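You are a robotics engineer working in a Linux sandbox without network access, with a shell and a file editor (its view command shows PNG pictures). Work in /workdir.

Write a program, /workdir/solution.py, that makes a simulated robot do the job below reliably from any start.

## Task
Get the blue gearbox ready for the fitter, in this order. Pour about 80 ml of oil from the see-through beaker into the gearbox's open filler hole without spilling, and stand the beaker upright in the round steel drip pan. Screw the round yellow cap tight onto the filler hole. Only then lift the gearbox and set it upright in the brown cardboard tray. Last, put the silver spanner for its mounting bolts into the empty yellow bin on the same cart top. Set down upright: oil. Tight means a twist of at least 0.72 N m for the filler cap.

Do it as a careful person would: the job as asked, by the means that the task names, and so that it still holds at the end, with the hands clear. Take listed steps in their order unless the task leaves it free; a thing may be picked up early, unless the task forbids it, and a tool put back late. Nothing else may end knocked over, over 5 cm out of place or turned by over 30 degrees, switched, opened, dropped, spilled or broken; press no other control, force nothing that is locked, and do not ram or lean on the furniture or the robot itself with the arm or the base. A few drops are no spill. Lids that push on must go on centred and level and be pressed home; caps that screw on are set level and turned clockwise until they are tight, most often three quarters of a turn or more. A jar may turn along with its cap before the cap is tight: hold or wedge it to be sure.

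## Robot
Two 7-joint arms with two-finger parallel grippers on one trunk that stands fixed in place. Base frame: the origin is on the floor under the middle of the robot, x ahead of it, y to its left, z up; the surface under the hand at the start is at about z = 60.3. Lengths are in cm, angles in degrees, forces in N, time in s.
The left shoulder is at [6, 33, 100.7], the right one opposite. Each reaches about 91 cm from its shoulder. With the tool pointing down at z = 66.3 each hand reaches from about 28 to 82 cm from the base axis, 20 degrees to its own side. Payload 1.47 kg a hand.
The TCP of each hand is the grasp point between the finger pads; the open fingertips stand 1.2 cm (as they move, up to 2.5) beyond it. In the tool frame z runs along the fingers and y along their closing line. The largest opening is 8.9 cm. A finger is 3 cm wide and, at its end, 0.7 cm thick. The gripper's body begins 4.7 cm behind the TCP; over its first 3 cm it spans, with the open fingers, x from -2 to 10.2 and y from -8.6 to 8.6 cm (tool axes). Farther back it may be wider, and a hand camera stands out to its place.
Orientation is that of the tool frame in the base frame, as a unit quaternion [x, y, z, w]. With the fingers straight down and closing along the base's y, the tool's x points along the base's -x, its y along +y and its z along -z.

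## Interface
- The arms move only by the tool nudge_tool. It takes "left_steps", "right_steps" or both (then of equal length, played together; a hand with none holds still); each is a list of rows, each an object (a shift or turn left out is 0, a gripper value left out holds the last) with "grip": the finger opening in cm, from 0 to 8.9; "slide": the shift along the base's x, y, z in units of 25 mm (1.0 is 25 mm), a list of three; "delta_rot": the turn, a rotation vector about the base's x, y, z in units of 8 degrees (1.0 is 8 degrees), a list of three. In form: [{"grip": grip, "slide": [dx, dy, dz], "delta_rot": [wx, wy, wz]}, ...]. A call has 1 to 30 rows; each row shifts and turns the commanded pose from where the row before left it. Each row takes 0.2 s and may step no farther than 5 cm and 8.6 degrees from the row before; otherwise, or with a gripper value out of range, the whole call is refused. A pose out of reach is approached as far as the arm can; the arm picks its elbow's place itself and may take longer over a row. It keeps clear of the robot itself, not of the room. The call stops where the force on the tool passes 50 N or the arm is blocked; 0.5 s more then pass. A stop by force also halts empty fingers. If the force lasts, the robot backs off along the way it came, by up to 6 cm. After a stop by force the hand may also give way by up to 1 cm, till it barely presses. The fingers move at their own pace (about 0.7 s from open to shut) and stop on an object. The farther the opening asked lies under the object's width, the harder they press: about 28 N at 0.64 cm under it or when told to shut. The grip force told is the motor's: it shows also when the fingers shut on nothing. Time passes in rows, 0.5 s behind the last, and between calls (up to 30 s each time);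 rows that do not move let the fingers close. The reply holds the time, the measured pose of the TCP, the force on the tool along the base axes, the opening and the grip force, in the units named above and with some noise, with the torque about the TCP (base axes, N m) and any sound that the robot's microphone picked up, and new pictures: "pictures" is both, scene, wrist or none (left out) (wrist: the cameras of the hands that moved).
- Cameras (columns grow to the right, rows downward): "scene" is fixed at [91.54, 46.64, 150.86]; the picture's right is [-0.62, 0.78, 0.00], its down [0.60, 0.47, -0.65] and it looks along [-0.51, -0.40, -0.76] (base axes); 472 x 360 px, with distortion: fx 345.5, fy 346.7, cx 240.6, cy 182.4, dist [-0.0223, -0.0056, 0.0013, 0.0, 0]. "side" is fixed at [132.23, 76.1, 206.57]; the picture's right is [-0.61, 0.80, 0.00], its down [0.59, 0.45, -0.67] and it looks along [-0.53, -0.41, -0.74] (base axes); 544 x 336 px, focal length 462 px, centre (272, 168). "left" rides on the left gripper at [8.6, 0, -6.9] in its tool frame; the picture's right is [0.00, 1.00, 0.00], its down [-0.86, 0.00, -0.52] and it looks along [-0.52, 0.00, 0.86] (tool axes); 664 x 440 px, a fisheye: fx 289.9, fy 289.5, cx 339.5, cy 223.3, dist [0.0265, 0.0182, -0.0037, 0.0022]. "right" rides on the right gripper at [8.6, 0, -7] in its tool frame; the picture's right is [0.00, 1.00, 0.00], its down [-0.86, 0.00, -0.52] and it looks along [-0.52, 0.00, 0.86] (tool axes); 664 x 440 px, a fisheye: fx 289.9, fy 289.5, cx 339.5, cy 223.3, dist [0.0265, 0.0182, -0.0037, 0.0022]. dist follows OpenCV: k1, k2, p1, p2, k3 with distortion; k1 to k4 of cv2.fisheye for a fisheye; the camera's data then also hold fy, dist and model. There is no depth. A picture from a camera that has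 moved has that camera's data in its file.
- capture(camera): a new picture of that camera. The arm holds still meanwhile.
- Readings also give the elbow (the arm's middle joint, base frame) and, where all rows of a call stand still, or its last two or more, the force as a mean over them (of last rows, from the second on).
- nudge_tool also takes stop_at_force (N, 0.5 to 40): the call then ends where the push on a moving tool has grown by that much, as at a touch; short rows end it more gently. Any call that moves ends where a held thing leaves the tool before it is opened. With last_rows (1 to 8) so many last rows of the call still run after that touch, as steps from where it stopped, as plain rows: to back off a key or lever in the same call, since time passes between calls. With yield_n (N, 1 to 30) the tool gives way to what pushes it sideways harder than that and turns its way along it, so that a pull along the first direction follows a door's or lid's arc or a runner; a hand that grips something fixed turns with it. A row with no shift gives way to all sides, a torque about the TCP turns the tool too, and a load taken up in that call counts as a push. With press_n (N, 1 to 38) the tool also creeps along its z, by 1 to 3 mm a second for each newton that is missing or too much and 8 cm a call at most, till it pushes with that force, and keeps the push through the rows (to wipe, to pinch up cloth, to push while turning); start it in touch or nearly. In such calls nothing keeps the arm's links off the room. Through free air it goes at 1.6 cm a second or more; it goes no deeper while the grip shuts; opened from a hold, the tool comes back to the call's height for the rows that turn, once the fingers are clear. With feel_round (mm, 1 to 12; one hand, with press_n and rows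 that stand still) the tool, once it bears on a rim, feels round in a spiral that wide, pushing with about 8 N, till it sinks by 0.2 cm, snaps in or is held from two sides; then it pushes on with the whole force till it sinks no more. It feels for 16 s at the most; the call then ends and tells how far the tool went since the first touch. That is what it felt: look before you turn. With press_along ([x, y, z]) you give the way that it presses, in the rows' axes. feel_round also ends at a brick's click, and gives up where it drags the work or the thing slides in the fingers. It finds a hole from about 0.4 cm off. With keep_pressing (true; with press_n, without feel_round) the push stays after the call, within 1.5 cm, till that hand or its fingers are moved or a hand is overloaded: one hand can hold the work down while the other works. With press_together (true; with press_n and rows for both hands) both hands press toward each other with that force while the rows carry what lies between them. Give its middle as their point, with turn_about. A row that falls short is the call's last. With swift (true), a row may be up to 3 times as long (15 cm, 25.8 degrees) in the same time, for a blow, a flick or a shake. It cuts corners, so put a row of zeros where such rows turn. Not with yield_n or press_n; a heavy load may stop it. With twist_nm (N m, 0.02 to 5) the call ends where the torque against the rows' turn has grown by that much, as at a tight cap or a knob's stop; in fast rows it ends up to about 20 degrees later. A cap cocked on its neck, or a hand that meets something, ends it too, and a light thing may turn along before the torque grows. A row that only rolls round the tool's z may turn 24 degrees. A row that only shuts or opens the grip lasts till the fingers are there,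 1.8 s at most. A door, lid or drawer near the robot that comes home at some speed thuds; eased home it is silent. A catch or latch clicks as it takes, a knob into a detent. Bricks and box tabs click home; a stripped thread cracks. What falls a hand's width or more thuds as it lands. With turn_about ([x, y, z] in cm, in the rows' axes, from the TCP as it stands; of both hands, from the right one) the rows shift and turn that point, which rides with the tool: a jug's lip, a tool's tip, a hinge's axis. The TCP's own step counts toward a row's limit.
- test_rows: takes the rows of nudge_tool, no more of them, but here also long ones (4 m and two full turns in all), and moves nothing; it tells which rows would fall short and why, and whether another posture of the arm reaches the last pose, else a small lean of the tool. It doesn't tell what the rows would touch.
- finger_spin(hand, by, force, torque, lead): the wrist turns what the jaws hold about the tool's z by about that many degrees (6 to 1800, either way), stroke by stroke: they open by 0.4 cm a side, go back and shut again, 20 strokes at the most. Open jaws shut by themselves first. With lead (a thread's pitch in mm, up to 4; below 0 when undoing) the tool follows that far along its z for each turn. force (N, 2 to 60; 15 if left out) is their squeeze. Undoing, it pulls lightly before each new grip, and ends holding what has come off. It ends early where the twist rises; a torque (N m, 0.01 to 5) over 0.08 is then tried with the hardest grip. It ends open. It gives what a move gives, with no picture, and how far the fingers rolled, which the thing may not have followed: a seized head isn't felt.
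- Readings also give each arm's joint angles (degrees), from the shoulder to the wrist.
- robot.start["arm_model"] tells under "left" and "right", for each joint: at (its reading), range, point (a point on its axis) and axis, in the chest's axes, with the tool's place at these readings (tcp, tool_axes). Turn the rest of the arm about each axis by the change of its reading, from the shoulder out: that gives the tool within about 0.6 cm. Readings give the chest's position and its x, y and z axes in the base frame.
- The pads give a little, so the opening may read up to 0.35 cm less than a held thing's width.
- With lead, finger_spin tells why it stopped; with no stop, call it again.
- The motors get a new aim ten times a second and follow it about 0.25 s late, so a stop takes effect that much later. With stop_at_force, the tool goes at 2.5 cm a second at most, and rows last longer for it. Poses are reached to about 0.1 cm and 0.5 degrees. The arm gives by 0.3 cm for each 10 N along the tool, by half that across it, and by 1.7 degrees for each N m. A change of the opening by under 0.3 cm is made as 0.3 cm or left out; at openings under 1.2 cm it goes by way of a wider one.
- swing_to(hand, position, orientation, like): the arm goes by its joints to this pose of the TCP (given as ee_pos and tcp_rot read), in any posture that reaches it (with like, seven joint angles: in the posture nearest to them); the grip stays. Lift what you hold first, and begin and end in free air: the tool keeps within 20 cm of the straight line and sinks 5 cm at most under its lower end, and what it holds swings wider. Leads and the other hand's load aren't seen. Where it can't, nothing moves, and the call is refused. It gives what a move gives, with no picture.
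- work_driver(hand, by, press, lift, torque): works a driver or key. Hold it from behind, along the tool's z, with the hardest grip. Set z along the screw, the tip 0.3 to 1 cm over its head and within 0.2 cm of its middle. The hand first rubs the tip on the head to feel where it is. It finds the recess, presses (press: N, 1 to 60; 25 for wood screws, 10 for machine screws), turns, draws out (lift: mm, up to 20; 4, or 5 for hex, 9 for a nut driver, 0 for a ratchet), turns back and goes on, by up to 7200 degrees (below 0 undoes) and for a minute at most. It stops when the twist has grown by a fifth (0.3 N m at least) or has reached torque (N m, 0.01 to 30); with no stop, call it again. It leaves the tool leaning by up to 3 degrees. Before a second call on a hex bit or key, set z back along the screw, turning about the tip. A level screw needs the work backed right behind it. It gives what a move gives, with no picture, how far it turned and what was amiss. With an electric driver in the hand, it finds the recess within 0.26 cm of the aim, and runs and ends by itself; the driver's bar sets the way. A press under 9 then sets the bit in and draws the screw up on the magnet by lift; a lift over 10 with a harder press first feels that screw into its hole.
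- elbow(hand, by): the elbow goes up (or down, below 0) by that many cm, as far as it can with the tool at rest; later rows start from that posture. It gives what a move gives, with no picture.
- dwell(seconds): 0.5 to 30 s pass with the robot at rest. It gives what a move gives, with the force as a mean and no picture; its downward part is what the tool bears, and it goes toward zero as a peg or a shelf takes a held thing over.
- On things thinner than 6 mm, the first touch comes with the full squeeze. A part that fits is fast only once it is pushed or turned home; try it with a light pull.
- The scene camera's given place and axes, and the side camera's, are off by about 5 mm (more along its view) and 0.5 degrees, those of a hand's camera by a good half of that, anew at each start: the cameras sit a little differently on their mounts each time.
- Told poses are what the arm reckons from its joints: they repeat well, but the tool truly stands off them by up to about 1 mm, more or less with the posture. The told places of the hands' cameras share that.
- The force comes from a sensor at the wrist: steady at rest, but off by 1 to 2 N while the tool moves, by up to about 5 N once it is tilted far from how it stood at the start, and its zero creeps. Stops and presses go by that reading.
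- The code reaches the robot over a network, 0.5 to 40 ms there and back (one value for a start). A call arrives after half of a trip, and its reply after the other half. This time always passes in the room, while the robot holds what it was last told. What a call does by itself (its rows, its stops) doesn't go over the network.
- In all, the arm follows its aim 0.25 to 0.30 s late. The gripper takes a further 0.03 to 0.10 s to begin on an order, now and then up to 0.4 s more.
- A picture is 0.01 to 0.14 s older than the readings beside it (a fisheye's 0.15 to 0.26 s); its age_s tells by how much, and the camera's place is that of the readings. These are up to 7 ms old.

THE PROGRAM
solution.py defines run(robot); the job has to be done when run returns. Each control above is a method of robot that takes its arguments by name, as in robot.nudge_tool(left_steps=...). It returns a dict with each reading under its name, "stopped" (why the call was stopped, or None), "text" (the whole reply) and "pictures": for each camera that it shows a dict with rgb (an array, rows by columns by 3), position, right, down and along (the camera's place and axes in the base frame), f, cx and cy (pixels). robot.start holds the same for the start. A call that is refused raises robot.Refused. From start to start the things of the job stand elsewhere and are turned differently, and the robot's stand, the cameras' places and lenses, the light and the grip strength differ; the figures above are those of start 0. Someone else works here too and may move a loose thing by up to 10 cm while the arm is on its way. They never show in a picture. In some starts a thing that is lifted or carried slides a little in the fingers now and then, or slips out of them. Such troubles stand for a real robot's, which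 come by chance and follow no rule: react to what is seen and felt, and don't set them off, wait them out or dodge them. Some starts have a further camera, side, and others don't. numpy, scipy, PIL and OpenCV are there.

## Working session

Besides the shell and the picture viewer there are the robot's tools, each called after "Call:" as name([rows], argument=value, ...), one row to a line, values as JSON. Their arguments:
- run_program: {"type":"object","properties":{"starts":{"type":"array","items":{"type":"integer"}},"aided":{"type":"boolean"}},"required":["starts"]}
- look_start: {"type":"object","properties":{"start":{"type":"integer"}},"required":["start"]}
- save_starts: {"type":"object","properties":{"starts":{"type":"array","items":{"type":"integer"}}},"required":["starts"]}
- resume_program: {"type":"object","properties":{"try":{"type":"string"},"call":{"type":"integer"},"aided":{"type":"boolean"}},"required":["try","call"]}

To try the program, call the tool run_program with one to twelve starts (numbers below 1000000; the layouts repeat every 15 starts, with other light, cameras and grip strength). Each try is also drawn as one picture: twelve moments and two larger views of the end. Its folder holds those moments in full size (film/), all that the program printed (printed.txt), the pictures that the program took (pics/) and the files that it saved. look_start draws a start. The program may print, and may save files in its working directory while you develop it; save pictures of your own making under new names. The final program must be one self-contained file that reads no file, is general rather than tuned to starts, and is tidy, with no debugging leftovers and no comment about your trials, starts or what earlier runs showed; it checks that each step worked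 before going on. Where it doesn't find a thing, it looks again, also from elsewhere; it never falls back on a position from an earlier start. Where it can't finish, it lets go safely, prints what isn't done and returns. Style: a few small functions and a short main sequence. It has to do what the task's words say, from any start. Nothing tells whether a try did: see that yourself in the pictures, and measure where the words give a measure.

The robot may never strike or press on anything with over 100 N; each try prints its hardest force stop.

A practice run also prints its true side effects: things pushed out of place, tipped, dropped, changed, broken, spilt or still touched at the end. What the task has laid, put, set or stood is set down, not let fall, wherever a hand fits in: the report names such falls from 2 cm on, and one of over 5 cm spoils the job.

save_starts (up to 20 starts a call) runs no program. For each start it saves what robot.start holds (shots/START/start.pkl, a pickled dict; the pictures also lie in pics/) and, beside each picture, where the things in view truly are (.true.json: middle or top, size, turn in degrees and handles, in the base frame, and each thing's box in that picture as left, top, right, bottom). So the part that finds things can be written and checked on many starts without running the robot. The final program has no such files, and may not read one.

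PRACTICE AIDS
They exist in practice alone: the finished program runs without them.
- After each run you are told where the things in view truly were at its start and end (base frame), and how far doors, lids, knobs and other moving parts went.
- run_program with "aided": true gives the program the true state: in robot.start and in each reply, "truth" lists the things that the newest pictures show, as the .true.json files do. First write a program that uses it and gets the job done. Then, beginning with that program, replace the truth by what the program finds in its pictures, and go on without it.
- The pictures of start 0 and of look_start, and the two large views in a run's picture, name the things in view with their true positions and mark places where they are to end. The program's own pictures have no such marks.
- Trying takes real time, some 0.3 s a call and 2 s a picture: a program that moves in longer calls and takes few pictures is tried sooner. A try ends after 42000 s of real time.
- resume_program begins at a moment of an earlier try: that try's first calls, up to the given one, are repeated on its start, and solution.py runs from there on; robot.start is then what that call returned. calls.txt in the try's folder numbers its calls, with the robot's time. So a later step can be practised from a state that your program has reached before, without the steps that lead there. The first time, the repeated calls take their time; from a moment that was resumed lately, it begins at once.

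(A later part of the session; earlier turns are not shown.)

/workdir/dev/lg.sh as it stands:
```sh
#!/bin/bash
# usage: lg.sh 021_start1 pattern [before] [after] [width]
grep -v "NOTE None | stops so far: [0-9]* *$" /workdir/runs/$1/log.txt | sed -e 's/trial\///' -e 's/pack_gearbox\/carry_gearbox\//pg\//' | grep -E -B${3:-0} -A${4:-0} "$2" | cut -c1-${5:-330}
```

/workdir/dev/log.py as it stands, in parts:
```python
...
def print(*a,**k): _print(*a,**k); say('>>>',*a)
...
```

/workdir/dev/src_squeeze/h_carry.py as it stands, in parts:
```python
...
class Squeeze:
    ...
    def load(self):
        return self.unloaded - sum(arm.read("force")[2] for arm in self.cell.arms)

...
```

Call:
run_program(starts=[30,31,32,33,34,35,36,37,38,39,40,41], aided=true)

```text
start 30: the program ran to its end; ended at 717 s after 419 calls; force stops 0; side effects: none; picture: runs/027_start30/film.png
truly, at the start (base frame, cm): oil beaker middle [49.2, -0.6, 66.3], turned 167.0 degrees; worm gearbox middle [30.9, -9.0, 66.2], turned -124.0 degrees; wash beaker top [25.1, 26.7, 60.7], turned 8.0 degrees; kit tray top [66.8, 1.7, 60.7], turned 85.0 degrees; spanner middle [42.0, 22.0, 60.7], turned 90.0 degrees; parts bin middle [65.4, 30.6, 66.8], turned -90.0 degrees; filler cap middle [50.0, -20.4, 61.1], turned -90.0 degrees; kit tray middle [66.8, 1.7, 62.8], turned 85.0 degrees; cleaning pan middle [25.1, 26.7, 63.3], turned 8.0 degrees
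truly, at the end (base frame, cm): oil beaker middle [25.2, 26.6, 66.7], turned 143.0 degrees; worm gearbox middle [66.9, 1.4, 66.6], turned -94.0 degrees; wash beaker top [25.1, 26.7, 60.7], turned 8.0 degrees; kit tray top [66.8, 1.7, 60.7], turned 85.0 degrees; spanner middle [65.7, 30.6, 61.1], turned 150.0 degrees; parts bin middle [65.4, 30.6, 66.8], turned -90.0 degrees
truly, parts that move: tool cart first drawer slides from 0 (shut) to 460 (open) mm: 0 at the start, 0 to 0 on the way, 0 at the end; tool cart second drawer slides from 0 (shut) to 460 (open) mm: 0 at the start, 0 to 0 on the way, 0 at the end
The job is done.
real 5463 calls 419 pics 96

start 31: the program ran to its end; ended at 657 s after 382 calls; force stops 0; side effects: none; picture: runs/027_start31/film.png
truly, at the start (base frame, cm): oil beaker middle [42.4, 8.6, 66.3], turned -176.0 degrees; worm gearbox middle [43.1, -7.4, 66.2], turned 175.0 degrees; wash beaker top [30.4, 19.0, 60.7], turned -90.0 degrees; kit tray top [72.9, -2.5, 60.7], turned 76.0 degrees; spanner middle [42.5, 29.0, 60.7], turned 97.0 degrees; parts bin middle [72.4, 31.7, 66.8], turned -163.0 degrees
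truly, at the end (base frame, cm): oil beaker middle [30.3, 19.1, 66.7], turned 156.0 degrees; worm gearbox middle [72.7, -2.8, 66.6], turned -104.0 degrees; wash beaker top [30.4, 19.0, 60.7], turned -90.0 degrees; kit tray top [72.9, -2.5, 60.7], turned 76.0 degrees; spanner middle [72.5, 31.2, 61.1], turned 121.0 degrees; parts bin middle [72.4, 31.7, 66.8], turned -163.0 degrees
truly, parts that move: tool cart first drawer slides from 0 (shut) to 460 (open) mm: 0 at the start, 0 to 0 on the way, 0 at the end; tool cart second drawer slides from 0 (shut) to 460 (open) mm: 0 at the start, 0 to 0 on the way, 0 at the end
The job is done.
real 4985 calls 382 pics 90

start 32: the program ran to its end; ended at 625 s after 363 calls; force stops 0; side effects: none; picture: runs/027_start32/film.png
truly, at the start (base frame, cm): oil beaker middle [55.0, -3.4, 66.3], turned 110.0 degrees; worm gearbox middle [39.2, -13.6, 66.2], turned -82.0 degrees; wash beaker top [31.0, 27.6, 60.7], turned 129.0 degrees; kit tray top [76.0, -10.1, 60.7], turned 84.0 degrees; spanner middle [49.9, 19.3, 60.7], turned 60.0 degrees; parts bin middle [78.7, 22.4, 66.8], turned 1.0 degrees
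truly, at the end (base frame, cm): oil beaker middle [30.9, 27.7, 66.7], turned 95.0 degrees; worm gearbox middle [75.7, -10.2, 66.6], turned -97.0 degrees; wash beaker top [31.0, 27.6, 60.7], turned 129.0 degrees; kit tray top [76.0, -10.1, 60.7], turned 84.0 degrees; spanner middle [82.5, 22.3, 61.1], turned 91.0 degrees; parts bin middle [78.7, 22.4, 66.8], turned 1.0 degrees; cleaning pan middle [31.0, 27.6, 63.3], turned 129.0 degrees
truly, parts that move: tool cart first drawer slides from 0 (shut) to 460 (open) mm: 0 at the start, 0 to 0 on the way, 0 at the end
The job is done.
real 3949 calls 363 pics 84

start 33: the program ran to its end; ended at 701 s after 407 calls; force stops 0; side effects: none; picture: runs/027_start33/film.png
truly, at the start (base frame, cm): oil beaker middle [72.3, 22.2, 66.3], turned -15.0 degrees; worm gearbox middle [38.3, 5.4, 66.2], turned -1.0 degrees; wash beaker top [37.6, 26.9, 60.7], turned -88.0 degrees; kit tray top [64.6, 2.6, 60.7], turned 180.0 degrees; spanner middle [47.1, 36.5, 60.7], turned 1.0 degrees; parts bin middle [75.4, 37.9, 66.8], turned -90.0 degrees; filler cap middle [60.0, -13.1, 61.1], turned -90.0 degrees; cleaning pan middle [37.6, 26.9, 63.3], turned -88.0 degrees; kit tray middle [64.6, 2.6, 62.8], turned 180.0 degrees
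truly, at the end (base frame, cm): oil beaker middle [37.5, 27.0, 66.7], turned -177.0 degrees; worm gearbox middle [63.9, 2.7, 66.6], turned 0.0 degrees; wash beaker top [37.6, 26.9, 60.7], turned -88.0 degrees; kit tray top [64.6, 2.6, 60.7], turned 180.0 degrees; spanner middle [74.9, 39.5, 61.1], turned -15.0 degrees; parts bin middle [75.4, 37.9, 66.8], turned -90.0 degrees; cleaning pan middle [37.6, 26.9, 63.3], turned -88.0 degrees
truly, parts that move: tool cart first drawer slides from 0 (shut) to 460 (open) mm: 0 at the start, 0 to 0 on the way, 0 at the end; tool cart second drawer slides from 0 (shut) to 460 (open) mm: 0 at the start, 0 to 0 on the way, 0 at the end
Could not put the spanner into the bin: a move was stopped: stopped in row 1 (left hand): the held thing left the tool; the commanded pose is now the measured one
The job is done.
real 4354 calls 407 pics 94

start 34: the program ran to its end; ended at 641 s after 363 calls; force stops 0; side effects: none; picture: runs/027_start34/film.png
truly, at the start (base frame, cm): oil beaker middle [51.1, 5.7, 66.3], turned -124.0 degrees; worm gearbox middle [30.3, -4.4, 66.2], turned -18.0 degrees; wash beaker top [27.8, 34.6, 60.7], turned -106.0 degrees; kit tray top [73.1, -8.0, 60.7], turned -90.0 degrees; spanner middle [46.7, 25.8, 60.7], turned 95.0 degrees; parts bin middle [71.5, 28.0, 66.8], turned -90.0 degrees; filler cap middle [56.1, -23.0, 61.1], turned -90.0 degrees
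truly, at the end (base frame, cm): oil beaker middle [27.7, 34.6, 66.7], turned -142.0 degrees; worm gearbox middle [72.9, -8.0, 66.6], turned -90.0 degrees; wash beaker top [27.8, 34.6, 60.7], turned -106.0 degrees; kit tray top [73.1, -8.0, 60.7], turned -90.0 degrees; spanner middle [71.8, 28.1, 61.1], turned 150.0 degrees; parts bin middle [71.5, 28.0, 66.8], turned -90.0 degrees; cleaning pan middle [27.8, 34.6, 63.3], turned -106.0 degrees
truly, parts that move: tool cart first drawer slides from 0 (shut) to 460 (open) mm: 0 at the start, 0 to 0 on the way, 0 at the end; tool cart second drawer slides from 0 (shut) to 460 (open) mm: 0 at the start, 0 to 0 on the way, 0 at the end
The job is done.
real 4091 calls 363 pics 84

start 35: the program ran to its end; ended at 724 s after 413 calls; force stops 0; side effects: none; picture: runs/027_start35/film.png
truly, at the start (base frame, cm): oil beaker middle [55.0, 16.7, 66.3], turned -90.0 degrees; worm gearbox middle [47.8, -1.1, 66.2], turned 80.0 degrees; wash beaker top [31.5, 31.6, 60.7], turned -71.0 degrees; kit tray top [76.1, 2.1, 60.7], turned 66.0 degrees; spanner middle [45.0, 24.8, 60.7], turned -102.0 degrees; parts bin middle [70.4, 32.7, 66.8], turned -90.0 degrees; filler cap middle [55.0, -18.3, 61.1], turned -90.0 degrees
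truly, at the end (base frame, cm): oil beaker middle [31.2, 31.8, 66.7], turned 108.0 degrees; worm gearbox middle [75.7, 1.8, 66.6], turned 66.0 degrees; wash beaker top [31.5, 31.6, 60.7], turned -71.0 degrees; kit tray top [76.1, 2.1, 60.7], turned 66.0 degrees; spanner middle [70.0, 32.5, 61.1], turned -150.0 degrees; parts bin middle [70.4, 32.7, 66.8], turned -90.0 degrees; cleaning pan middle [31.5, 31.6, 63.3], turned -71.0 degrees
truly, parts that move: tool cart first drawer slides from 0 (shut) to 460 (open) mm: 0 at the start, 0 to 0 on the way, 0 at the end; tool cart second drawer slides from 0 (shut) to 460 (open) mm: 0 at the start, 0 to 0 on the way, 0 at the end
The job is done.
real 4570 calls 413 pics 94

start 36: the program ran to its end; ended at 803 s after 460 calls; force stops 0; side effects: none; picture: runs/027_start36/film.png
truly, at the start (base frame, cm): oil beaker middle [61.6, 8.0, 66.3], turned 84.0 degrees; worm gearbox middle [45.8, -8.9, 66.2], turned 165.0 degrees; wash beaker top [35.4, 14.0, 60.7], turned 90.0 degrees; kit tray top [81.1, 1.2, 60.7], turned 179.0 degrees; spanner middle [52.5, 13.6, 60.7], turned 95.0 degrees; parts bin middle [80.0, 30.3, 66.8], turned -174.0 degrees; cleaning pan middle [35.4, 14.0, 63.3], turned 90.0 degrees; filler cap middle [65.7, -18.0, 61.1], turned -90.0 degrees
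truly, at the end (base frame, cm): oil beaker middle [35.2, 14.2, 66.7], turned -93.0 degrees; worm gearbox middle [80.4, 1.2, 66.6], turned 177.0 degrees; wash beaker top [35.4, 14.0, 60.7], turned 90.0 degrees; kit tray top [81.1, 1.2, 60.7], turned 179.0 degrees; spanner middle [83.9, 31.1, 61.1], turned 97.0 degrees; parts bin middle [80.0, 30.3, 66.8], turned -174.0 degrees
truly, parts that move: tool cart first drawer slides from 0 (shut) to 460 (open) mm: 0 at the start, 0 to 0 on the way, 0 at the end; tool cart second drawer slides from 0 (shut) to 460 (open) mm: 0 at the start, 0 to 0 on the way, 0 at the end
Could not put the spanner into the bin: the spanner is out of sight
The job is done.
real 5854 calls 460 pics 104

start 37: the program ran to its end; ended at 787 s after 450 calls; force stops 0; side effects: none; picture: runs/027_start37/film.png
truly, at the start (base frame, cm): oil beaker middle [80.2, 19.1, 66.3], turned 3.0 degrees; worm gearbox middle [33.7, -7.0, 66.2], turned -170.0 degrees; wash beaker top [31.5, 40.3, 60.7], turned -137.0 degrees; kit tray top [77.2, -11.6, 60.7], turned 103.0 degrees; spanner middle [39.4, 14.3, 60.7], turned 17.0 degrees; parts bin middle [68.4, 34.8, 66.8], turned -92.0 degrees; filler cap middle [58.7, -18.0, 61.1], turned -90.0 degrees
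truly, at the end (base frame, cm): oil beaker middle [31.6, 40.4, 66.7], turned -133.0 degrees; worm gearbox middle [77.0, -11.1, 66.6], turned 102.0 degrees; wash beaker top [31.5, 40.3, 60.7], turned -137.0 degrees; kit tray top [77.2, -11.6, 60.7], turned 103.0 degrees; spanner middle [69.2, 34.7, 61.1], turned 28.0 degrees; parts bin middle [68.4, 34.8, 66.8], turned -92.0 degrees; cleaning pan middle [31.5, 40.3, 63.3], turned -137.0 degrees
truly, parts that move: tool cart first drawer slides from 0 (shut) to 460 (open) mm: 0 at the start, 0 to 0 on the way, 0 at the end; tool cart second drawer slides from 0 (shut) to 460 (open) mm: 0 at the start, 0 to 0 on the way, 0 at the end
The job is done.
real 5479 calls 450 pics 103

start 38: the program ran to its end; ended at 727 s after 392 calls; force stops 0; side effects: none; picture: runs/027_start38/film.png
truly, at the start (base frame, cm): oil beaker middle [65.4, 11.7, 66.3], turned 43.0 degrees; worm gearbox middle [43.4, -19.2, 66.2], turned -47.0 degrees; wash beaker top [33.8, 29.7, 60.7], turned -83.0 degrees; kit tray top [78.5, -8.0, 60.7], turned -90.0 degrees; spanner middle [45.9, 19.2, 60.7], turned 175.0 degrees; parts bin middle [76.9, 28.0, 66.8], turned -90.0 degrees; cleaning pan middle [33.8, 29.7, 63.3], turned -83.0 degrees
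truly, at the end (base frame, cm): oil beaker middle [33.7, 29.7, 66.7], turned -114.0 degrees; worm gearbox middle [78.3, -8.3, 66.6], turned -88.0 degrees; wash beaker top [33.8, 29.7, 60.7], turned -83.0 degrees; kit tray top [78.5, -8.0, 60.7], turned -90.0 degrees; spanner middle [75.5, 25.8, 61.1], turned -165.0 degrees; parts bin middle [76.9, 28.0, 66.8], turned -90.0 degrees; cleaning pan middle [33.8, 29.7, 63.3], turned -83.0 degrees
truly, parts that move: tool cart first drawer slides from 0 (shut) to 460 (open) mm: 0 at the start, 0 to 0 on the way, 0 at the end; tool cart second drawer slides from 0 (shut) to 460 (open) mm: 0 at the start, 0 to 0 on the way, 0 at the end
The job is done.
real 5832 calls 392 pics 90

start 39: the program ran to its end; ended at 641 s after 368 calls; force stops 0; side effects: none; picture: runs/027_start39/film.png
truly, at the start (base frame, cm): oil beaker middle [47.5, 14.3, 66.3], turned -7.0 degrees; worm gearbox middle [44.4, -6.7, 66.2], turned -177.0 degrees; wash beaker top [30.9, 19.0, 60.7], turned -90.0 degrees; kit tray top [67.3, -14.9, 60.7], turned -87.0 degrees; spanner middle [46.1, 30.0, 60.7], turned 76.0 degrees; parts bin middle [73.1, 24.1, 66.8], turned -44.0 degrees; cleaning pan middle [30.9, 19.0, 63.3], turned -90.0 degrees; filler cap middle [51.9, -23.0, 61.1], turned -90.0 degrees
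truly, at the end (base frame, cm): oil beaker middle [30.8, 19.1, 66.7], turned 163.0 degrees; worm gearbox middle [66.9, -14.7, 66.6], turned 93.0 degrees; wash beaker top [30.9, 19.0, 60.7], turned -90.0 degrees; kit tray top [67.3, -14.9, 60.7], turned -87.0 degrees; spanner middle [71.1, 27.4, 61.1], turned 36.0 degrees; parts bin middle [73.1, 24.1, 66.8], turned -44.0 degrees
truly, parts that move: tool cart first drawer slides from 0 (shut) to 460 (open) mm: 0 at the start, 0 to 0 on the way, 0 at the end; tool cart second drawer slides from 0 (shut) to 460 (open) mm: 0 at the start, 0 to 0 on the way, 0 at the end
Could not put the spanner into the bin: a move was stopped: stopped in row 9 (left hand): the held thing left the tool; the commanded pose is now the measured one
The job is done.
real 3693 calls 368 pics 87

start 40: the program ran to its end; ended at 1111 s after 655 calls; force stops 0; side effects: none; picture: runs/027_start40/film.png
truly, at the start (base frame, cm): oil beaker middle [43.3, 17.2, 66.3], turned -90.0 degrees; worm gearbox middle [36.5, -7.5, 66.2], turned 56.0 degrees; wash beaker top [30.2, 26.3, 60.7], turned -1.0 degrees; kit tray top [74.1, -22.3, 60.7], turned -176.0 degrees; spanner middle [54.8, 25.8, 60.7], turned -114.0 degrees; parts bin middle [75.4, 17.3, 66.8], turned 168.0 degrees; cleaning pan middle [30.2, 26.3, 63.3], turned -1.0 degrees; filler cap middle [55.0, -24.7, 61.1], turned -90.0 degrees
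truly, at the end (base frame, cm): oil beaker middle [30.5, 26.3, 66.7], turned -90.0 degrees; worm gearbox middle [73.3, -21.9, 66.6], turned 4.0 degrees; wash beaker top [30.2, 26.3, 60.7], turned -1.0 degrees; kit tray top [74.2, -22.4, 60.7], turned -176.0 degrees; spanner middle [79.4, 16.0, 61.1], turned -103.0 degrees; parts bin middle [75.4, 17.3, 66.8], turned 168.0 degrees
truly, parts that move: tool cart first drawer slides from 0 (shut) to 460 (open) mm: 0 at the start, 0 to 0 on the way, 0 at the end; tool cart second drawer slides from 0 (shut) to 460 (open) mm: 0 at the start, 0 to 0 on the way, 0 at the end
Could not pour the oil and stand the beaker in the pan: the beaker has slid in the hand
Could not set the gearbox in the tray: something is in the way of the gearbox
Could not set the gearbox in the tray: the carry was stopped: stopped in row 5 (right hand): the held thing left the tool; the commanded pose is now the measured one
Could not put the spanner into the bin: a move was stopped: stopped in row 3 (left hand): the held thing left the tool; the commanded pose is now the measured one
The job is done.
real 5312 calls 655 pics 148

start 41: the program ran to its end; ended at 630 s after 360 calls; force stops 0; side effects: none; picture: runs/027_start41/film.png
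truly, at the start (base frame, cm): oil beaker middle [56.9, 35.4, 66.3], turned -167.0 degrees; worm gearbox middle [37.8, -13.0, 66.2], turned 2.0 degrees; wash beaker top [30.9, 21.2, 60.7], turned 56.0 degrees; kit tray top [72.5, -9.4, 60.7], turned -99.0 degrees; spanner middle [45.7, 21.0, 60.7], turned -104.0 degrees; parts bin middle [75.8, 28.6, 66.8], turned -8.0 degrees; cleaning pan middle [30.9, 21.2, 63.3], turned 56.0 degrees; filler cap middle [55.0, -16.6, 61.1], turned -90.0 degrees
truly, at the end (base frame, cm): oil beaker middle [30.7, 21.3, 66.7], turned 128.0 degrees; worm gearbox middle [72.4, -9.3, 66.6], turned -97.0 degrees; wash beaker top [30.9, 21.2, 60.7], turned 56.0 degrees; kit tray top [72.5, -9.4, 60.7], turned -99.0 degrees; spanner middle [77.5, 27.9, 61.1], turned -98.0 degrees; parts bin middle [75.8, 28.6, 66.8], turned -8.0 degrees
truly, parts that move: tool cart first drawer slides from 0 (shut) to 460 (open) mm: 0 at the start, 0 to 0 on the way, 0 at the end; tool cart second drawer slides from 0 (shut) to 460 (open) mm: 0 at the start, 0 to 0 on the way, 0 at the end
The job is done.
real 4217 calls 360 pics 84
```

```bash
cd /workdir; for s in 30 31 32 33 34 35 36 37 38 39 40 41; do echo "== $s"; grep -h "MEASURE" runs/027_start$s/log.txt; done; python3 - <<'EOF'
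import pickle
import sys; sys.path.insert(0,'/workdir')
L=pickle.load(open('/workdir/runs/027_start30/log.pkl','rb'))
for k,v in L[-1]['raw'].items(): print(k,v)
EOF
```

```text
== 30
   MEASURE 208.4 rim [ 0.59 -0.03  2.79] pitch 0.3 true 0
   MEASURE 134.8 rim [ 0.59 -0.04  2.81] pitch 0.3 true 0
   MEASURE 130.3 rim [ 0.58 -0.05  2.78] pitch 0.3 true 0
   MEASURE 130.6 rim [ 0.59 -0.03  2.77] pitch 0.1 true 0
== 31
   MEASURE 163.3 rim [0.78 0.03 2.56] pitch 1.3 true 1
   MEASURE 92.5 rim [1.01 0.03 2.58] pitch 1.5 true 1
   MEASURE 87.2 rim [0.99 0.05 2.56] pitch 1.5 true 1
   MEASURE 85.3 rim [1.03 0.04 2.52] pitch 1.2 true 2
== 32
   MEASURE 153.5 rim [ 0.51 -0.08  2.85] pitch 0.7 true 1
   MEASURE 78.4 rim [ 0.56 -0.06  2.86] pitch 0.8 true 1
   MEASURE 76.8 rim [ 0.61 -0.04  2.82] pitch 0.6 true 1
== 33
   MEASURE 198.6 rim [0.69 0.08 2.52] pitch 2.9 true 5
   MEASURE 108.3 rim [0.73 0.09 2.5 ] pitch 3.9 true 2
   MEASURE 111.0 rim [0.9  0.04 2.04] pitch 3.8 true 5
== 34
   MEASURE 189.9 rim [0.48 0.02 2.79] pitch 0.2 true 0
   MEASURE 113.6 rim [0.51 0.01 2.82] pitch -0.1 true 1
   MEASURE 114.3 rim [0.5  0.05 2.8 ] pitch -0.1 true 0
== 35
   MEASURE 205.0 rim [0.53 0.02 2.84] pitch 0.2 true 0
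   MEASURE 125.2 rim [0.55 0.05 2.87] pitch 0.0 true 1
   MEASURE 123.6 rim [ 0.81 -0.04  2.76] pitch 0.9 true 2
== 36
   MEASURE 186.6 rim [0.34 0.08 2.79] pitch 0.5 true 0
   MEASURE 114.0 rim [0.39 0.05 2.82] pitch 0.4 true 1
   MEASURE 113.3 rim [0.36 0.07 2.77] pitch 0.4 true 0
   MEASURE 108.9 rim [0.37 0.08 2.83] pitch 0.2 true 1
   MEASURE 109.9 rim [0.39 0.07 2.78] pitch 0.1 true 0
== 37
   MEASURE 187.5 rim [0.33 0.04 2.83] pitch 0.6 true 0
   MEASURE 117.8 rim [0.39 0.04 2.8 ] pitch 0.4 true 1
   MEASURE 108.7 rim [0.37 0.05 2.82] pitch 0.3 true 1
   MEASURE 109.2 rim [0.38 0.03 2.79] pitch 0.1 true 1
== 38
   MEASURE 195.6 rim [ 0.45 -0.08  2.75] pitch -0.0 true 0
   MEASURE 123.5 rim [ 0.72 -0.08  2.64] pitch 0.1 true 1
   MEASURE 125.3 rim [ 0.77 -0.07  2.65] pitch -1.2 true 2
   MEASURE 125.1 rim [ 1.11 -0.09  1.98] pitch -2.9 true 3
   MEASURE 119.5 rim [ 1.07 -0.08  2.01] pitch -3.5 true 1
   MEASURE 118.2 rim [ 1.01 -0.07  1.81] pitch -0.7 true 0
== 39
   MEASURE 172.5 rim [ 0.54 -0.07  2.71] pitch 0.4 true 0
   MEASURE 97.7 rim [ 0.57 -0.07  2.69] pitch 0.3 true 1
   MEASURE 98.5 rim [ 0.59 -0.04  2.72] pitch 0.1 true 1
== 40
   MEASURE 165.9 rim [ 0.38 -0.1   2.34] pitch 1.7 true 2
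   MEASURE 88.5 rim [ 0.44 -0.09  2.3 ] pitch 1.8 true 1
   MEASURE 87.1 rim [ 0.46 -0.08  2.35] pitch 1.8 true 2
== 41
   MEASURE 208.5 rim [ 0.5  -0.03  2.9 ] pitch 0.3 true 0
   MEASURE 131.3 rim [ 0.55 -0.02  2.9 ] pitch 0.0 true 1
   MEASURE 131.2 rim [ 0.54 -0.05  2.89] pitch -0.4 true 1
beaker {'name': 'oil beaker', 'centre': [25.2, 26.6, 66.7], 'size': [7.2, 6.8, 12.0], 'yaw': 143.0, 'tilt': 0, 'foot_top_z': [60.7, 72.7]}
gearbox {'name': 'worm gearbox', 'centre': [66.9, 1.4, 66.6], 'size': [21.0, 16.6, 11.8], 'yaw': -94.0, 'tilt': 0, 'foot_top_z': [60.7, 72.5]}
pan {'name': 'cleaning pan', 'centre': [25.1, 26.7, 63.3], 'size': [12.4, 11.8, 6.0], 'yaw': 8.0, 'tilt': 0, 'foot_top_z': [60.3, 66.3]}
tray {'name': 'kit tray', 'centre': [66.8, 1.7, 62.8], 'size': [26.0, 20.0, 5.0], 'yaw': 85.0, 'tilt': 0, 'foot_top_z': [60.3, 65.3]}
spanner {'name': 'spanner', 'centre': [65.7, 30.6, 61.1], 'size': [20.8, 3.2, 0.8], 'yaw': 150.0, 'tilt': 0, 'foot_top_z': [60.7, 61.5]}
bin {'name': 'parts bin', 'centre': [65.4, 30.6, 66.8], 'size': [20.0, 27.2, 13.0], 'yaw': -90.0, 'tilt': 0, 'foot_top_z': [60.3, 73.3]}
cap {'name': 'filler cap', 'centre': [64.4, 3.6, 72.1], 'size': [6.4, 6.4, 1.6], 'yaw': 129.0, 'tilt': 0, 'foot_top_z': [71.3, 72.9]}
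```

```bash
cd /workdir; dev/lg.sh 027_start40 ">>> Could" 8 6 300
```

```text
   cost 1.4 pour
   PLAN_POUR {'left': array([  3.09,   3.09,  83.26, 225.  ,  45.  ,   0.  ])}
#78 t140 r16 pour_oil/bring_beaker/travel/rise  | L10 [43.4 17.6 86.4 -117.0 44.6 0.3] F[-1.1 0.0 -3.0] T[-0.1 -0.1 0.1] w7.03 g24.2 q[52 17 -53 127 52 79 -148]
#79 t144 r38 pour_oil/bring_beaker/travel  | L16 [55.8 4.8 86.3 -79.1 45.2 -0.4] F[-0.4 -0.1 -3.4] T[-0.15 -0.08 0.04] w6.86 g21.7 q[61 26 -47 119 85 56 -120]
  FIND gearbox pour_oil/bring_beaker/relocate/find v23 z86 err [ 0.01 -0.08  1.05] sure 2.17 next 0.78 (0.4s)
#82 t149 r45 pour_oil/bring_beaker/travel  | L15 [36.6 -6.6 86.3 -78.4 44.8 0.3] F[-0.4 -0.5 -3.9] T[-0.14 -0.08 0.03] w6.86 g21.9 q[84 5 -33 139 104 22 -123]
#83 t151 r6 pour_oil/measure/measure dwell | L0 [36.6 -6.6 86.3 -78.4 44.8 0.3] F[-0.5 -0.4 -3.7] T[-0.13 -0.1 0.05] w6.86 g22.1 q[84 5 -33 139 104 22 -123] | R0 [38.1 -49.9 100.0 -0.2 0.2 -0.2] F[0.1 -0.3 0.0] T[0.04 0.01 0.0] w8.88 g0.1 q[-2 -24 -23 133 -10 69 -19]
  FIT pour_oil/measure/measure/find_rim/fit_outline (array([ 1.15,  0.06, -0.18]), array([0.88], dtype=float32))
>>> Could not pour the oil and stand the beaker in the pan: the beaker has slid in the hand
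#86 t157 r46 get_clear/let_go/travel  | L17 [43.4 17.7 86.3 -116.8 44.8 0.2] F[-1.1 0.2 -3.1] T[-0.11 -0.1 0.11] w6.86 g21.5 q[54 18 -55 126 53 80 -148]
#87 t158 r5 get_clear/let_go/set_down  | L6 [43.4 17.7 77.5 -116.8 44.8 0.2] F[-0.6 -0.1 -3.2] T[-0.1 -0.05 0.06] w6.86 g22.4 q[48 33 -48 126 65 79 -160]
#88 t162 r9 get_clear/let_go/set_down  | L12 [43.5 17.6 71.3 -116.8 44.9 0.3] F[-0.5 -0.1 -1.1] T[-0.21 -0.07 0.12] w6.86 g22.0 q[44 43 -42 123 72 78 -166]
   NOTE stopped in row 11 (left hand): the force on the tool changed by as much as was asked; the commanded pose now lies on the row's line, as far along as the tool got | stopped in row 11 (left hand): the force on the tool changed by as much as was asked; the commanded pose now lies on the row's l
#89 t163 r3 get_clear/let_go/set_down/grip  | L1 [43.5 17.6 71.3 -116.8 44.9 0.3] F[-1.1 0.1 -1.2] T[-0.13 -0.08 0.1] w8.88 g0.1 q[44 43 -42 123 72 78 -166]
#90 t165 r3 get_clear/let_go/set_down  | L6 [43.4 17.6 76.3 -116.8 44.9 0.3] F[-0.8 0.1 -0.9] T[-0.12 -0.07 0.08] w8.88 g0.0 q[46 34 -46 125 66 78 -161]
--
#325 t572 r11 pg/land/move  | L10 [43.3 -1.3 67.3 58.4 -31.8 -11.9] F[-2.3 -0.3 -9.9] T[0.07 -0.16 -0.1] w1.75 g24.9 q[-8 51 42 126 20 7 55] | R10 [37.5 -10.9 73.4 127.9 55.0 -0.2] F[2.3 -0.6 -13.4] T[0.56 -0.43 -0.22] w6.37 g24.7 q[-40 49 50 130 14 47 -132]
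#327 t574 r3 pg/land  | L2 [43.3 -1.2 66.9 58.4 -31.5 -11.8] F[-2.5 -0.3 -12.4] T[0.26 -0.26 -0.03] w1.75 g24.8 q[-7 51 41 126 20 7 55] | R2 [37.6 -10.9 72.9 127.9 55.1 -0.4] F[2.3 -1.0 -11.2] T[0.67 -0.5 -0.26] w6.37 g25.0 q[-40 50 50 129 14 46 -132]
#329 t576 r3 pg/land  | L2 [43.3 -1.2 66.5 58.5 -31.6 -11.8] F[-2.3 0.2 -10.6] T[0.19 -0.17 -0.04] w1.75 g25.1 q[-7 52 41 125 20 7 55] | R2 [37.6 -10.9 72.5 127.9 55.2 -0.4] F[2.2 -1.9 -10.3] T[0.71 -0.4 -0.24] w6.37 g24.6 q[-40 51 49 129 13 46 -132]
#331 t578 r3 pg/land  | L2 [43.4 -1.2 66.5 58.5 -31.9 -11.9] F[-3.0 2.6 -2.2] T[0.12 0.0 -0.11] w1.75 g24.4 q[-8 52 41 125 20 7 55] | R2 [37.6 -11.0 72.4 127.7 55.3 -0.4] F[1.0 -5.2 1.5] T[0.73 -0.39 -0.44] w6.37 g24.3 q[-40 51 49 129 13 46 -133]
#333 t580 r2 pg/land  | L1 [43.4 -1.2 66.5 58.4 -32.1 -11.9] F[-3.6 3.5 -0.2] T[-0.01 -0.15 -0.07] w1.75 g25.2 q[-8 52 41 125 20 7 54] | R1 [37.6 -11.0 72.4 127.6 55.2 -0.5] F[1.0 -4.3 -1.4] T[0.76 -0.51 -0.52] w6.37 g24.5 q[-40 51 49 129 13 46 -133]
#335 t584 r7 pack_gearbox/carry_gearbox  | L1 [43.4 -1.2 66.5 58.5 -31.9 -11.9] F[0.0 -0.5 -0.8] T[-0.01 0.01 -0.01] w3.83 g0.0 q[-7 52 41 125 20 7 55] | R1 [37.8 -11.1 72.5 128.4 54.7 -0.2] F[-0.2 -0.8 -0.5] T[0.12 0.01 -0.07] w8.88 g0.0 q[-39 51 49 128 13 47 -132]
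#336 t586 r4 pack_gearbox/carry_gearbox  | L7 [43.8 0.7 69.1 58.5 -31.9 -11.9] F[0.0 -0.6 -0.8] T[0.0 0.01 -0.02] w3.83 g0.0 q[-12 47 43 128 21 10 54] | R7 [39.4 -13.2 74.2 128.5 54.8 -0.2] F[-0.1 -0.8 -0.5] T[0.12 0.02 -0.05] w8.88 g0.0 q[-42 48 49 126 12 52 -132]
#337 t589 r7 pack_gearbox/carry_gearbox  | L13 [43.8 0.7 88.1 58.5 -31.9 -11.9] F[-0.1 -0.6 -0.9] T[-0.01 0.0 0.0] w3.83 g0.2 q[-30 15 63 130 32 37 60] | R13 [39.3 -13.2 93.2 128.4 54.7 -0.2] F[0.0 -0.8 -0.7] T[0.15 0.03 -0.05] w8.84 g0.0 q[-63 23 74 125 27 76 -127]
>>> Could not set the gearbox in the tray: something is in the way of the gearbox
#338 t590 r2 get_clear/let_go/grip  | L1 [43.8 0.7 88.1 58.5 -31.9 -11.9] F[-0.1 -0.5 -0.9] T[-0.01 -0.01 0.0] w6.34 g0.1 q[-30 15 63 130 32 37 60]
#339 t593 r5 get_clear/park/swing swing_to | L0 [38.0 50.0 100.0 -0.0 0.0 -0.1] F[0.5 -0.5 -0.2] T[0.07 0.09 0.0] w6.34 g0.0 q[-27 -22 -1 133 0 69 -28]
#340 t596 r6 get_clear/park/swing swing_to | R0 [37.9 -50.0 100.0 0.1 0.1 -0.0] F[0.2 -0.3 -0.3] T[0.04 0.02 -0.01] w8.88 g0.2 q[-27 -22 -1 133 0 69 -28]
#341 t597 r2 survey/grip  | L1 [38.0 50.0 100.0 0.0 0.0 -0.1] F[0.5 -0.6 -0.1] T[0.08 0.09 0.0] w8.88 g0.2 q[-27 -22 -1 133 0 69 -28]
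#342 t599 r4 survey/swing swing_to | L0 [47.0 27.0 95.0 -0.0 0.0 -0.1] F[0.6 -0.7 0.1] T[0.11 0.1 0.01] w8.88 g0.0 q[7 -10 1 130 0 59 8]
#343 t602 r5 survey/swing swing_to | R0 [47.0 -19.1 95.0 0.1 0.1 0.1] F[0.0 -0.6 -0.4] T[0.09 0.0 0.0] w8.88 g0.1 q[16 -6 2 126 0 59 18]
--
#434 t735 r4 pg/approach  | L1 [40.0 -2.9 69.3 98.2 -31.8 -24.1] F[0.7 -1.1 -1.0] T[0.05 0.03 0.02] w3.8 g0.1 q[30 45 17 143 8 -46 122] | R1 [43.7 -15.6 75.2 108.1 40.1 -0.1] F[0.0 -0.7 -0.3] T[0.14 0.01 0.0] w8.88 g0.1 q[-44 35 52 136 23 33 -124]
#435 t737 r8 pack_gearbox/carry_gearbox  | L7 [41.5 -4.6 66.4 98.5 -32.5 -23.9] F[0.8 -1.1 -0.9] T[0.06 0.06 0.01] w3.8 g0.1 q[30 52 17 135 7 -46 121] | R7 [43.2 -13.4 72.6 108.6 39.9 0.3] F[-0.1 -0.9 -0.3] T[0.15 0.0 -0.02] w8.88 g0.0 q[-39 40 49 136 22 28 -123]
#437 t740 r6 pack_gearbox/carry_gearbox  | L1 [41.7 -4.5 66.5 98.7 -32.5 -24.0] F[3.5 -0.8 0.7] T[0.0 -0.05 -0.06] w2.38 g24.5 q[30 52 17 135 7 -46 121] | R1 [43.1 -13.5 72.6 108.7 40.0 0.4] F[0.1 -0.6 -0.3] T[0.13 0.06 0.0] w6.4 g24.7 q[-39 39 49 136 22 28 -123]
#438 t742 r7 pg/haul/move  | L5 [41.2 -4.6 73.1 98.0 -31.0 -23.4] F[-0.3 -2.5 -10.1] T[0.08 0.1 -0.11] w2.41 g25.2 q[31 36 18 142 11 -36 122] | R5 [43.1 -13.4 79.5 109.3 39.8 0.1] F[-0.1 -0.6 -0.3] T[0.13 -0.01 -0.01] w0.0 g18.7 q[-47 28 59 137 26 38 -121]
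   NOTE stopped in row 5 (right hand): the held thing left the tool; the commanded pose is now the measured one | stopped in row 5 (right hand): the held thing left the tool; the commanded pose is now the measured one
#439 t744 r6 pack_gearbox/carry_gearbox  | L1 [41.1 -4.5 73.1 98.2 -31.1 -23.5] F[1.0 -1.2 -0.8] T[0.09 0.09 0.0] w3.76 g0.0 q[31 36 18 142 11 -37 122] | R1 [43.0 -13.4 79.5 109.3 39.8 0.1] F[-0.2 -0.7 -0.4] T[0.13 -0.01 -0.02] w8.88 g0.1 q[-47 28 59 137 26 38 -121]
#440 t746 r8 pack_gearbox/carry_gearbox  | L7 [39.6 -2.9 75.9 98.0 -31.0 -23.4] F[0.7 -1.3 -0.7] T[0.11 0.05 0.03] w3.76 g0.0 q[29 29 20 149 11 -35 124] | R7 [43.8 -15.6 82.3 109.3 39.8 0.1] F[-0.2 -0.8 -0.4] T[0.15 -0.01 -0.03] w8.88 g0.1 q[-53 23 62 136 27 45 -122]
#441 t750 r16 pack_gearbox/carry_gearbox  | L13 [39.6 -2.8 94.9 98.2 -31.1 -23.5] F[0.7 -1.2 -0.5] T[0.11 0.07 0.02] w3.76 g0.1 q[-14 -22 66 144 67 15 87] | R13 [43.8 -15.6 101.2 109.4 39.7 0.2] F[-0.1 -0.9 -0.3] T[0.15 0.0 -0.02] w8.88 g0.0 q[-66 -16 64 121 50 89 -126]
>>> Could not set the gearbox in the tray: the carry was stopped: stopped in row 5 (right hand): the held thing left the tool; the commanded pose is now the measured one
#442 t751 r5 get_clear/let_go/grip  | L1 [39.6 -2.8 94.9 98.2 -31.1 -23.5] F[0.6 -1.3 -0.6] T[0.11 0.05 0.03] w6.27 g0.0 q[-14 -22 66 144 67 15 87]
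#443 t754 r12 get_clear/park/swing swing_to | L0 [38.0 50.0 100.0 0.1 -0.0 -0.1] F[0.7 -1.1 0.5] T[0.17 0.12 0.01] w6.27 g0.3 q[-28 -22 0 133 0 69 -28]
#444 t757 r10 get_clear/park/swing swing_to | R0 [38.0 -50.0 100.0 -0.1 -0.1 0.1] F[-0.2 -0.7 -0.3] T[0.12 -0.03 0.0] w8.88 g0.0 q[-27 -22 -1 133 0 69 -28]
#445 t758 r5 survey/grip  | L1 [38.0 50.0 100.0 0.1 -0.0 -0.1] F[0.9 -0.9 0.6] T[0.14 0.15 0.01] w8.88 g0.1 q[-28 -22 0 133 0 69 -28]
#446 t760 r8 survey/swing swing_to | L0 [47.0 27.1 95.0 0.1 -0.0 -0.1] F[0.7 -0.9 0.6] T[0.14 0.11 0.01] w8.88 g0.2 q[8 -10 0 130 0 59 8]
#447 t763 r10 survey/swing swing_to | R0 [47.0 -19.1 95.0 -0.0 -0.1 0.1] F[-0.2 -0.6 -0.3] T[0.09 -0.04 0.0] w8.88 g0.0 q[17 -6 2 126 0 60 18]
--
#566 t949 r7 stow_spanner/move_spanner/touch_down  | L11 [58.2 19.7 62.7 65.0 0.1 0.1] F[0.7 -1.2 0.7] T[0.18 0.11 0.01] w4.03 g0.1 q[-1 51 14 106 -26 26 97]
   NOTE stopped in row 8 (left hand): the force on the tool changed by as much as was asked; the commanded pose now lies on the row's line, as far along as the tool got | stopped in row 8 (left hand): the force on the tool changed by as much as was asked; the commanded pose now lies on the row's lin
#567 t949 r2 stow_spanner/move_spanner  | L1 [58.2 19.7 62.8 65.0 0.1 0.1] F[0.8 -1.1 0.3] T[0.16 0.13 0.02] w4.03 g0.0 q[-1 51 14 106 -26 26 97]
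#568 t951 r3 stow_spanner/move_spanner/take_up/grip  | L1 [58.2 19.7 62.8 65.0 0.1 0.1] F[0.6 -1.1 1.9] T[0.4 0.04 0.06] w1.35 g24.8 q[-1 51 14 106 -26 26 97]
#569 t952 r3 stow_spanner/move_spanner/take_up  | L4 [58.2 19.7 64.8 65.1 0.1 0.1] F[0.7 -1.3 -0.8] T[0.2 0.11 0.01] w1.35 g24.7 q[-2 48 16 108 -25 28 96]
#570 t954 r4 stow_spanner/move_spanner  | L5 [58.2 19.7 78.4 65.0 0.1 0.1] F[0.8 -1.5 -1.0] T[0.22 0.13 0.0] w1.35 g24.6 q[-8 30 24 112 -18 42 92]
#571 t955 r3 stow_spanner/move_spanner  | L7 [65.4 18.4 78.4 69.6 -0.3 -8.3] F[1.3 -1.2 0.2] T[0.17 0.2 0.01] w0.0 g18.2 q[-5 37 21 102 -19 36 95]
   NOTE stopped in row 3 (left hand): the held thing left the tool; the commanded pose is now the measured one | heard: thud stopped in row 3 (left hand): the held thing left the tool; the commanded pose is now the measured one
>>> Could not put the spanner into the bin: a move was stopped: stopped in row 3 (left hand): the held thing left the tool; the commanded pose is now the measured one
#572 t956 r2 get_clear/let_go/grip  | L1 [65.4 18.4 78.3 69.6 -0.3 -8.3] F[1.0 -1.2 0.2] T[0.17 0.15 0.02] w2.48 g0.0 q[-5 37 21 102 -19 36 95]
#573 t957 r2 get_clear/rise  | L3 [65.4 18.4 86.3 69.6 -0.3 -8.3] F[0.8 -1.5 -0.2] T[0.21 0.13 0.03] w2.48 g0.0 q[-7 30 23 100 -14 46 92]
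#574 t960 r6 get_clear/park/swing swing_to | L0 [38.0 50.0 100.0 0.3 0.2 -0.0] F[0.7 -1.0 0.3] T[0.16 0.11 0.01] w2.48 g0.1 q[-27 -22 -1 133 0 69 -27]
#575 t961 r2 survey/grip  | L1 [38.0 50.0 100.0 -0.1 0.2 0.0] F[0.7 -1.3 0.5] T[0.19 0.11 0.0] w8.88 g0.1 q[-27 -22 -1 133 0 69 -28]
#576 t963 r3 survey/swing swing_to | L0 [47.0 27.0 95.0 -0.1 0.2 0.1] F[0.8 -1.4 0.0] T[0.21 0.13 0.01] w8.88 g0.0 q[8 -9 0 130 0 59 8]
#577 t964 r3 survey/swing swing_to | R0 [47.0 -18.8 95.0 -0.1 -0.0 0.1] F[-0.1 -0.5 -0.3] T[0.1 -0.02 0.0] w8.88 g0.0 q[14 -6 4 126 1 59 19]
```

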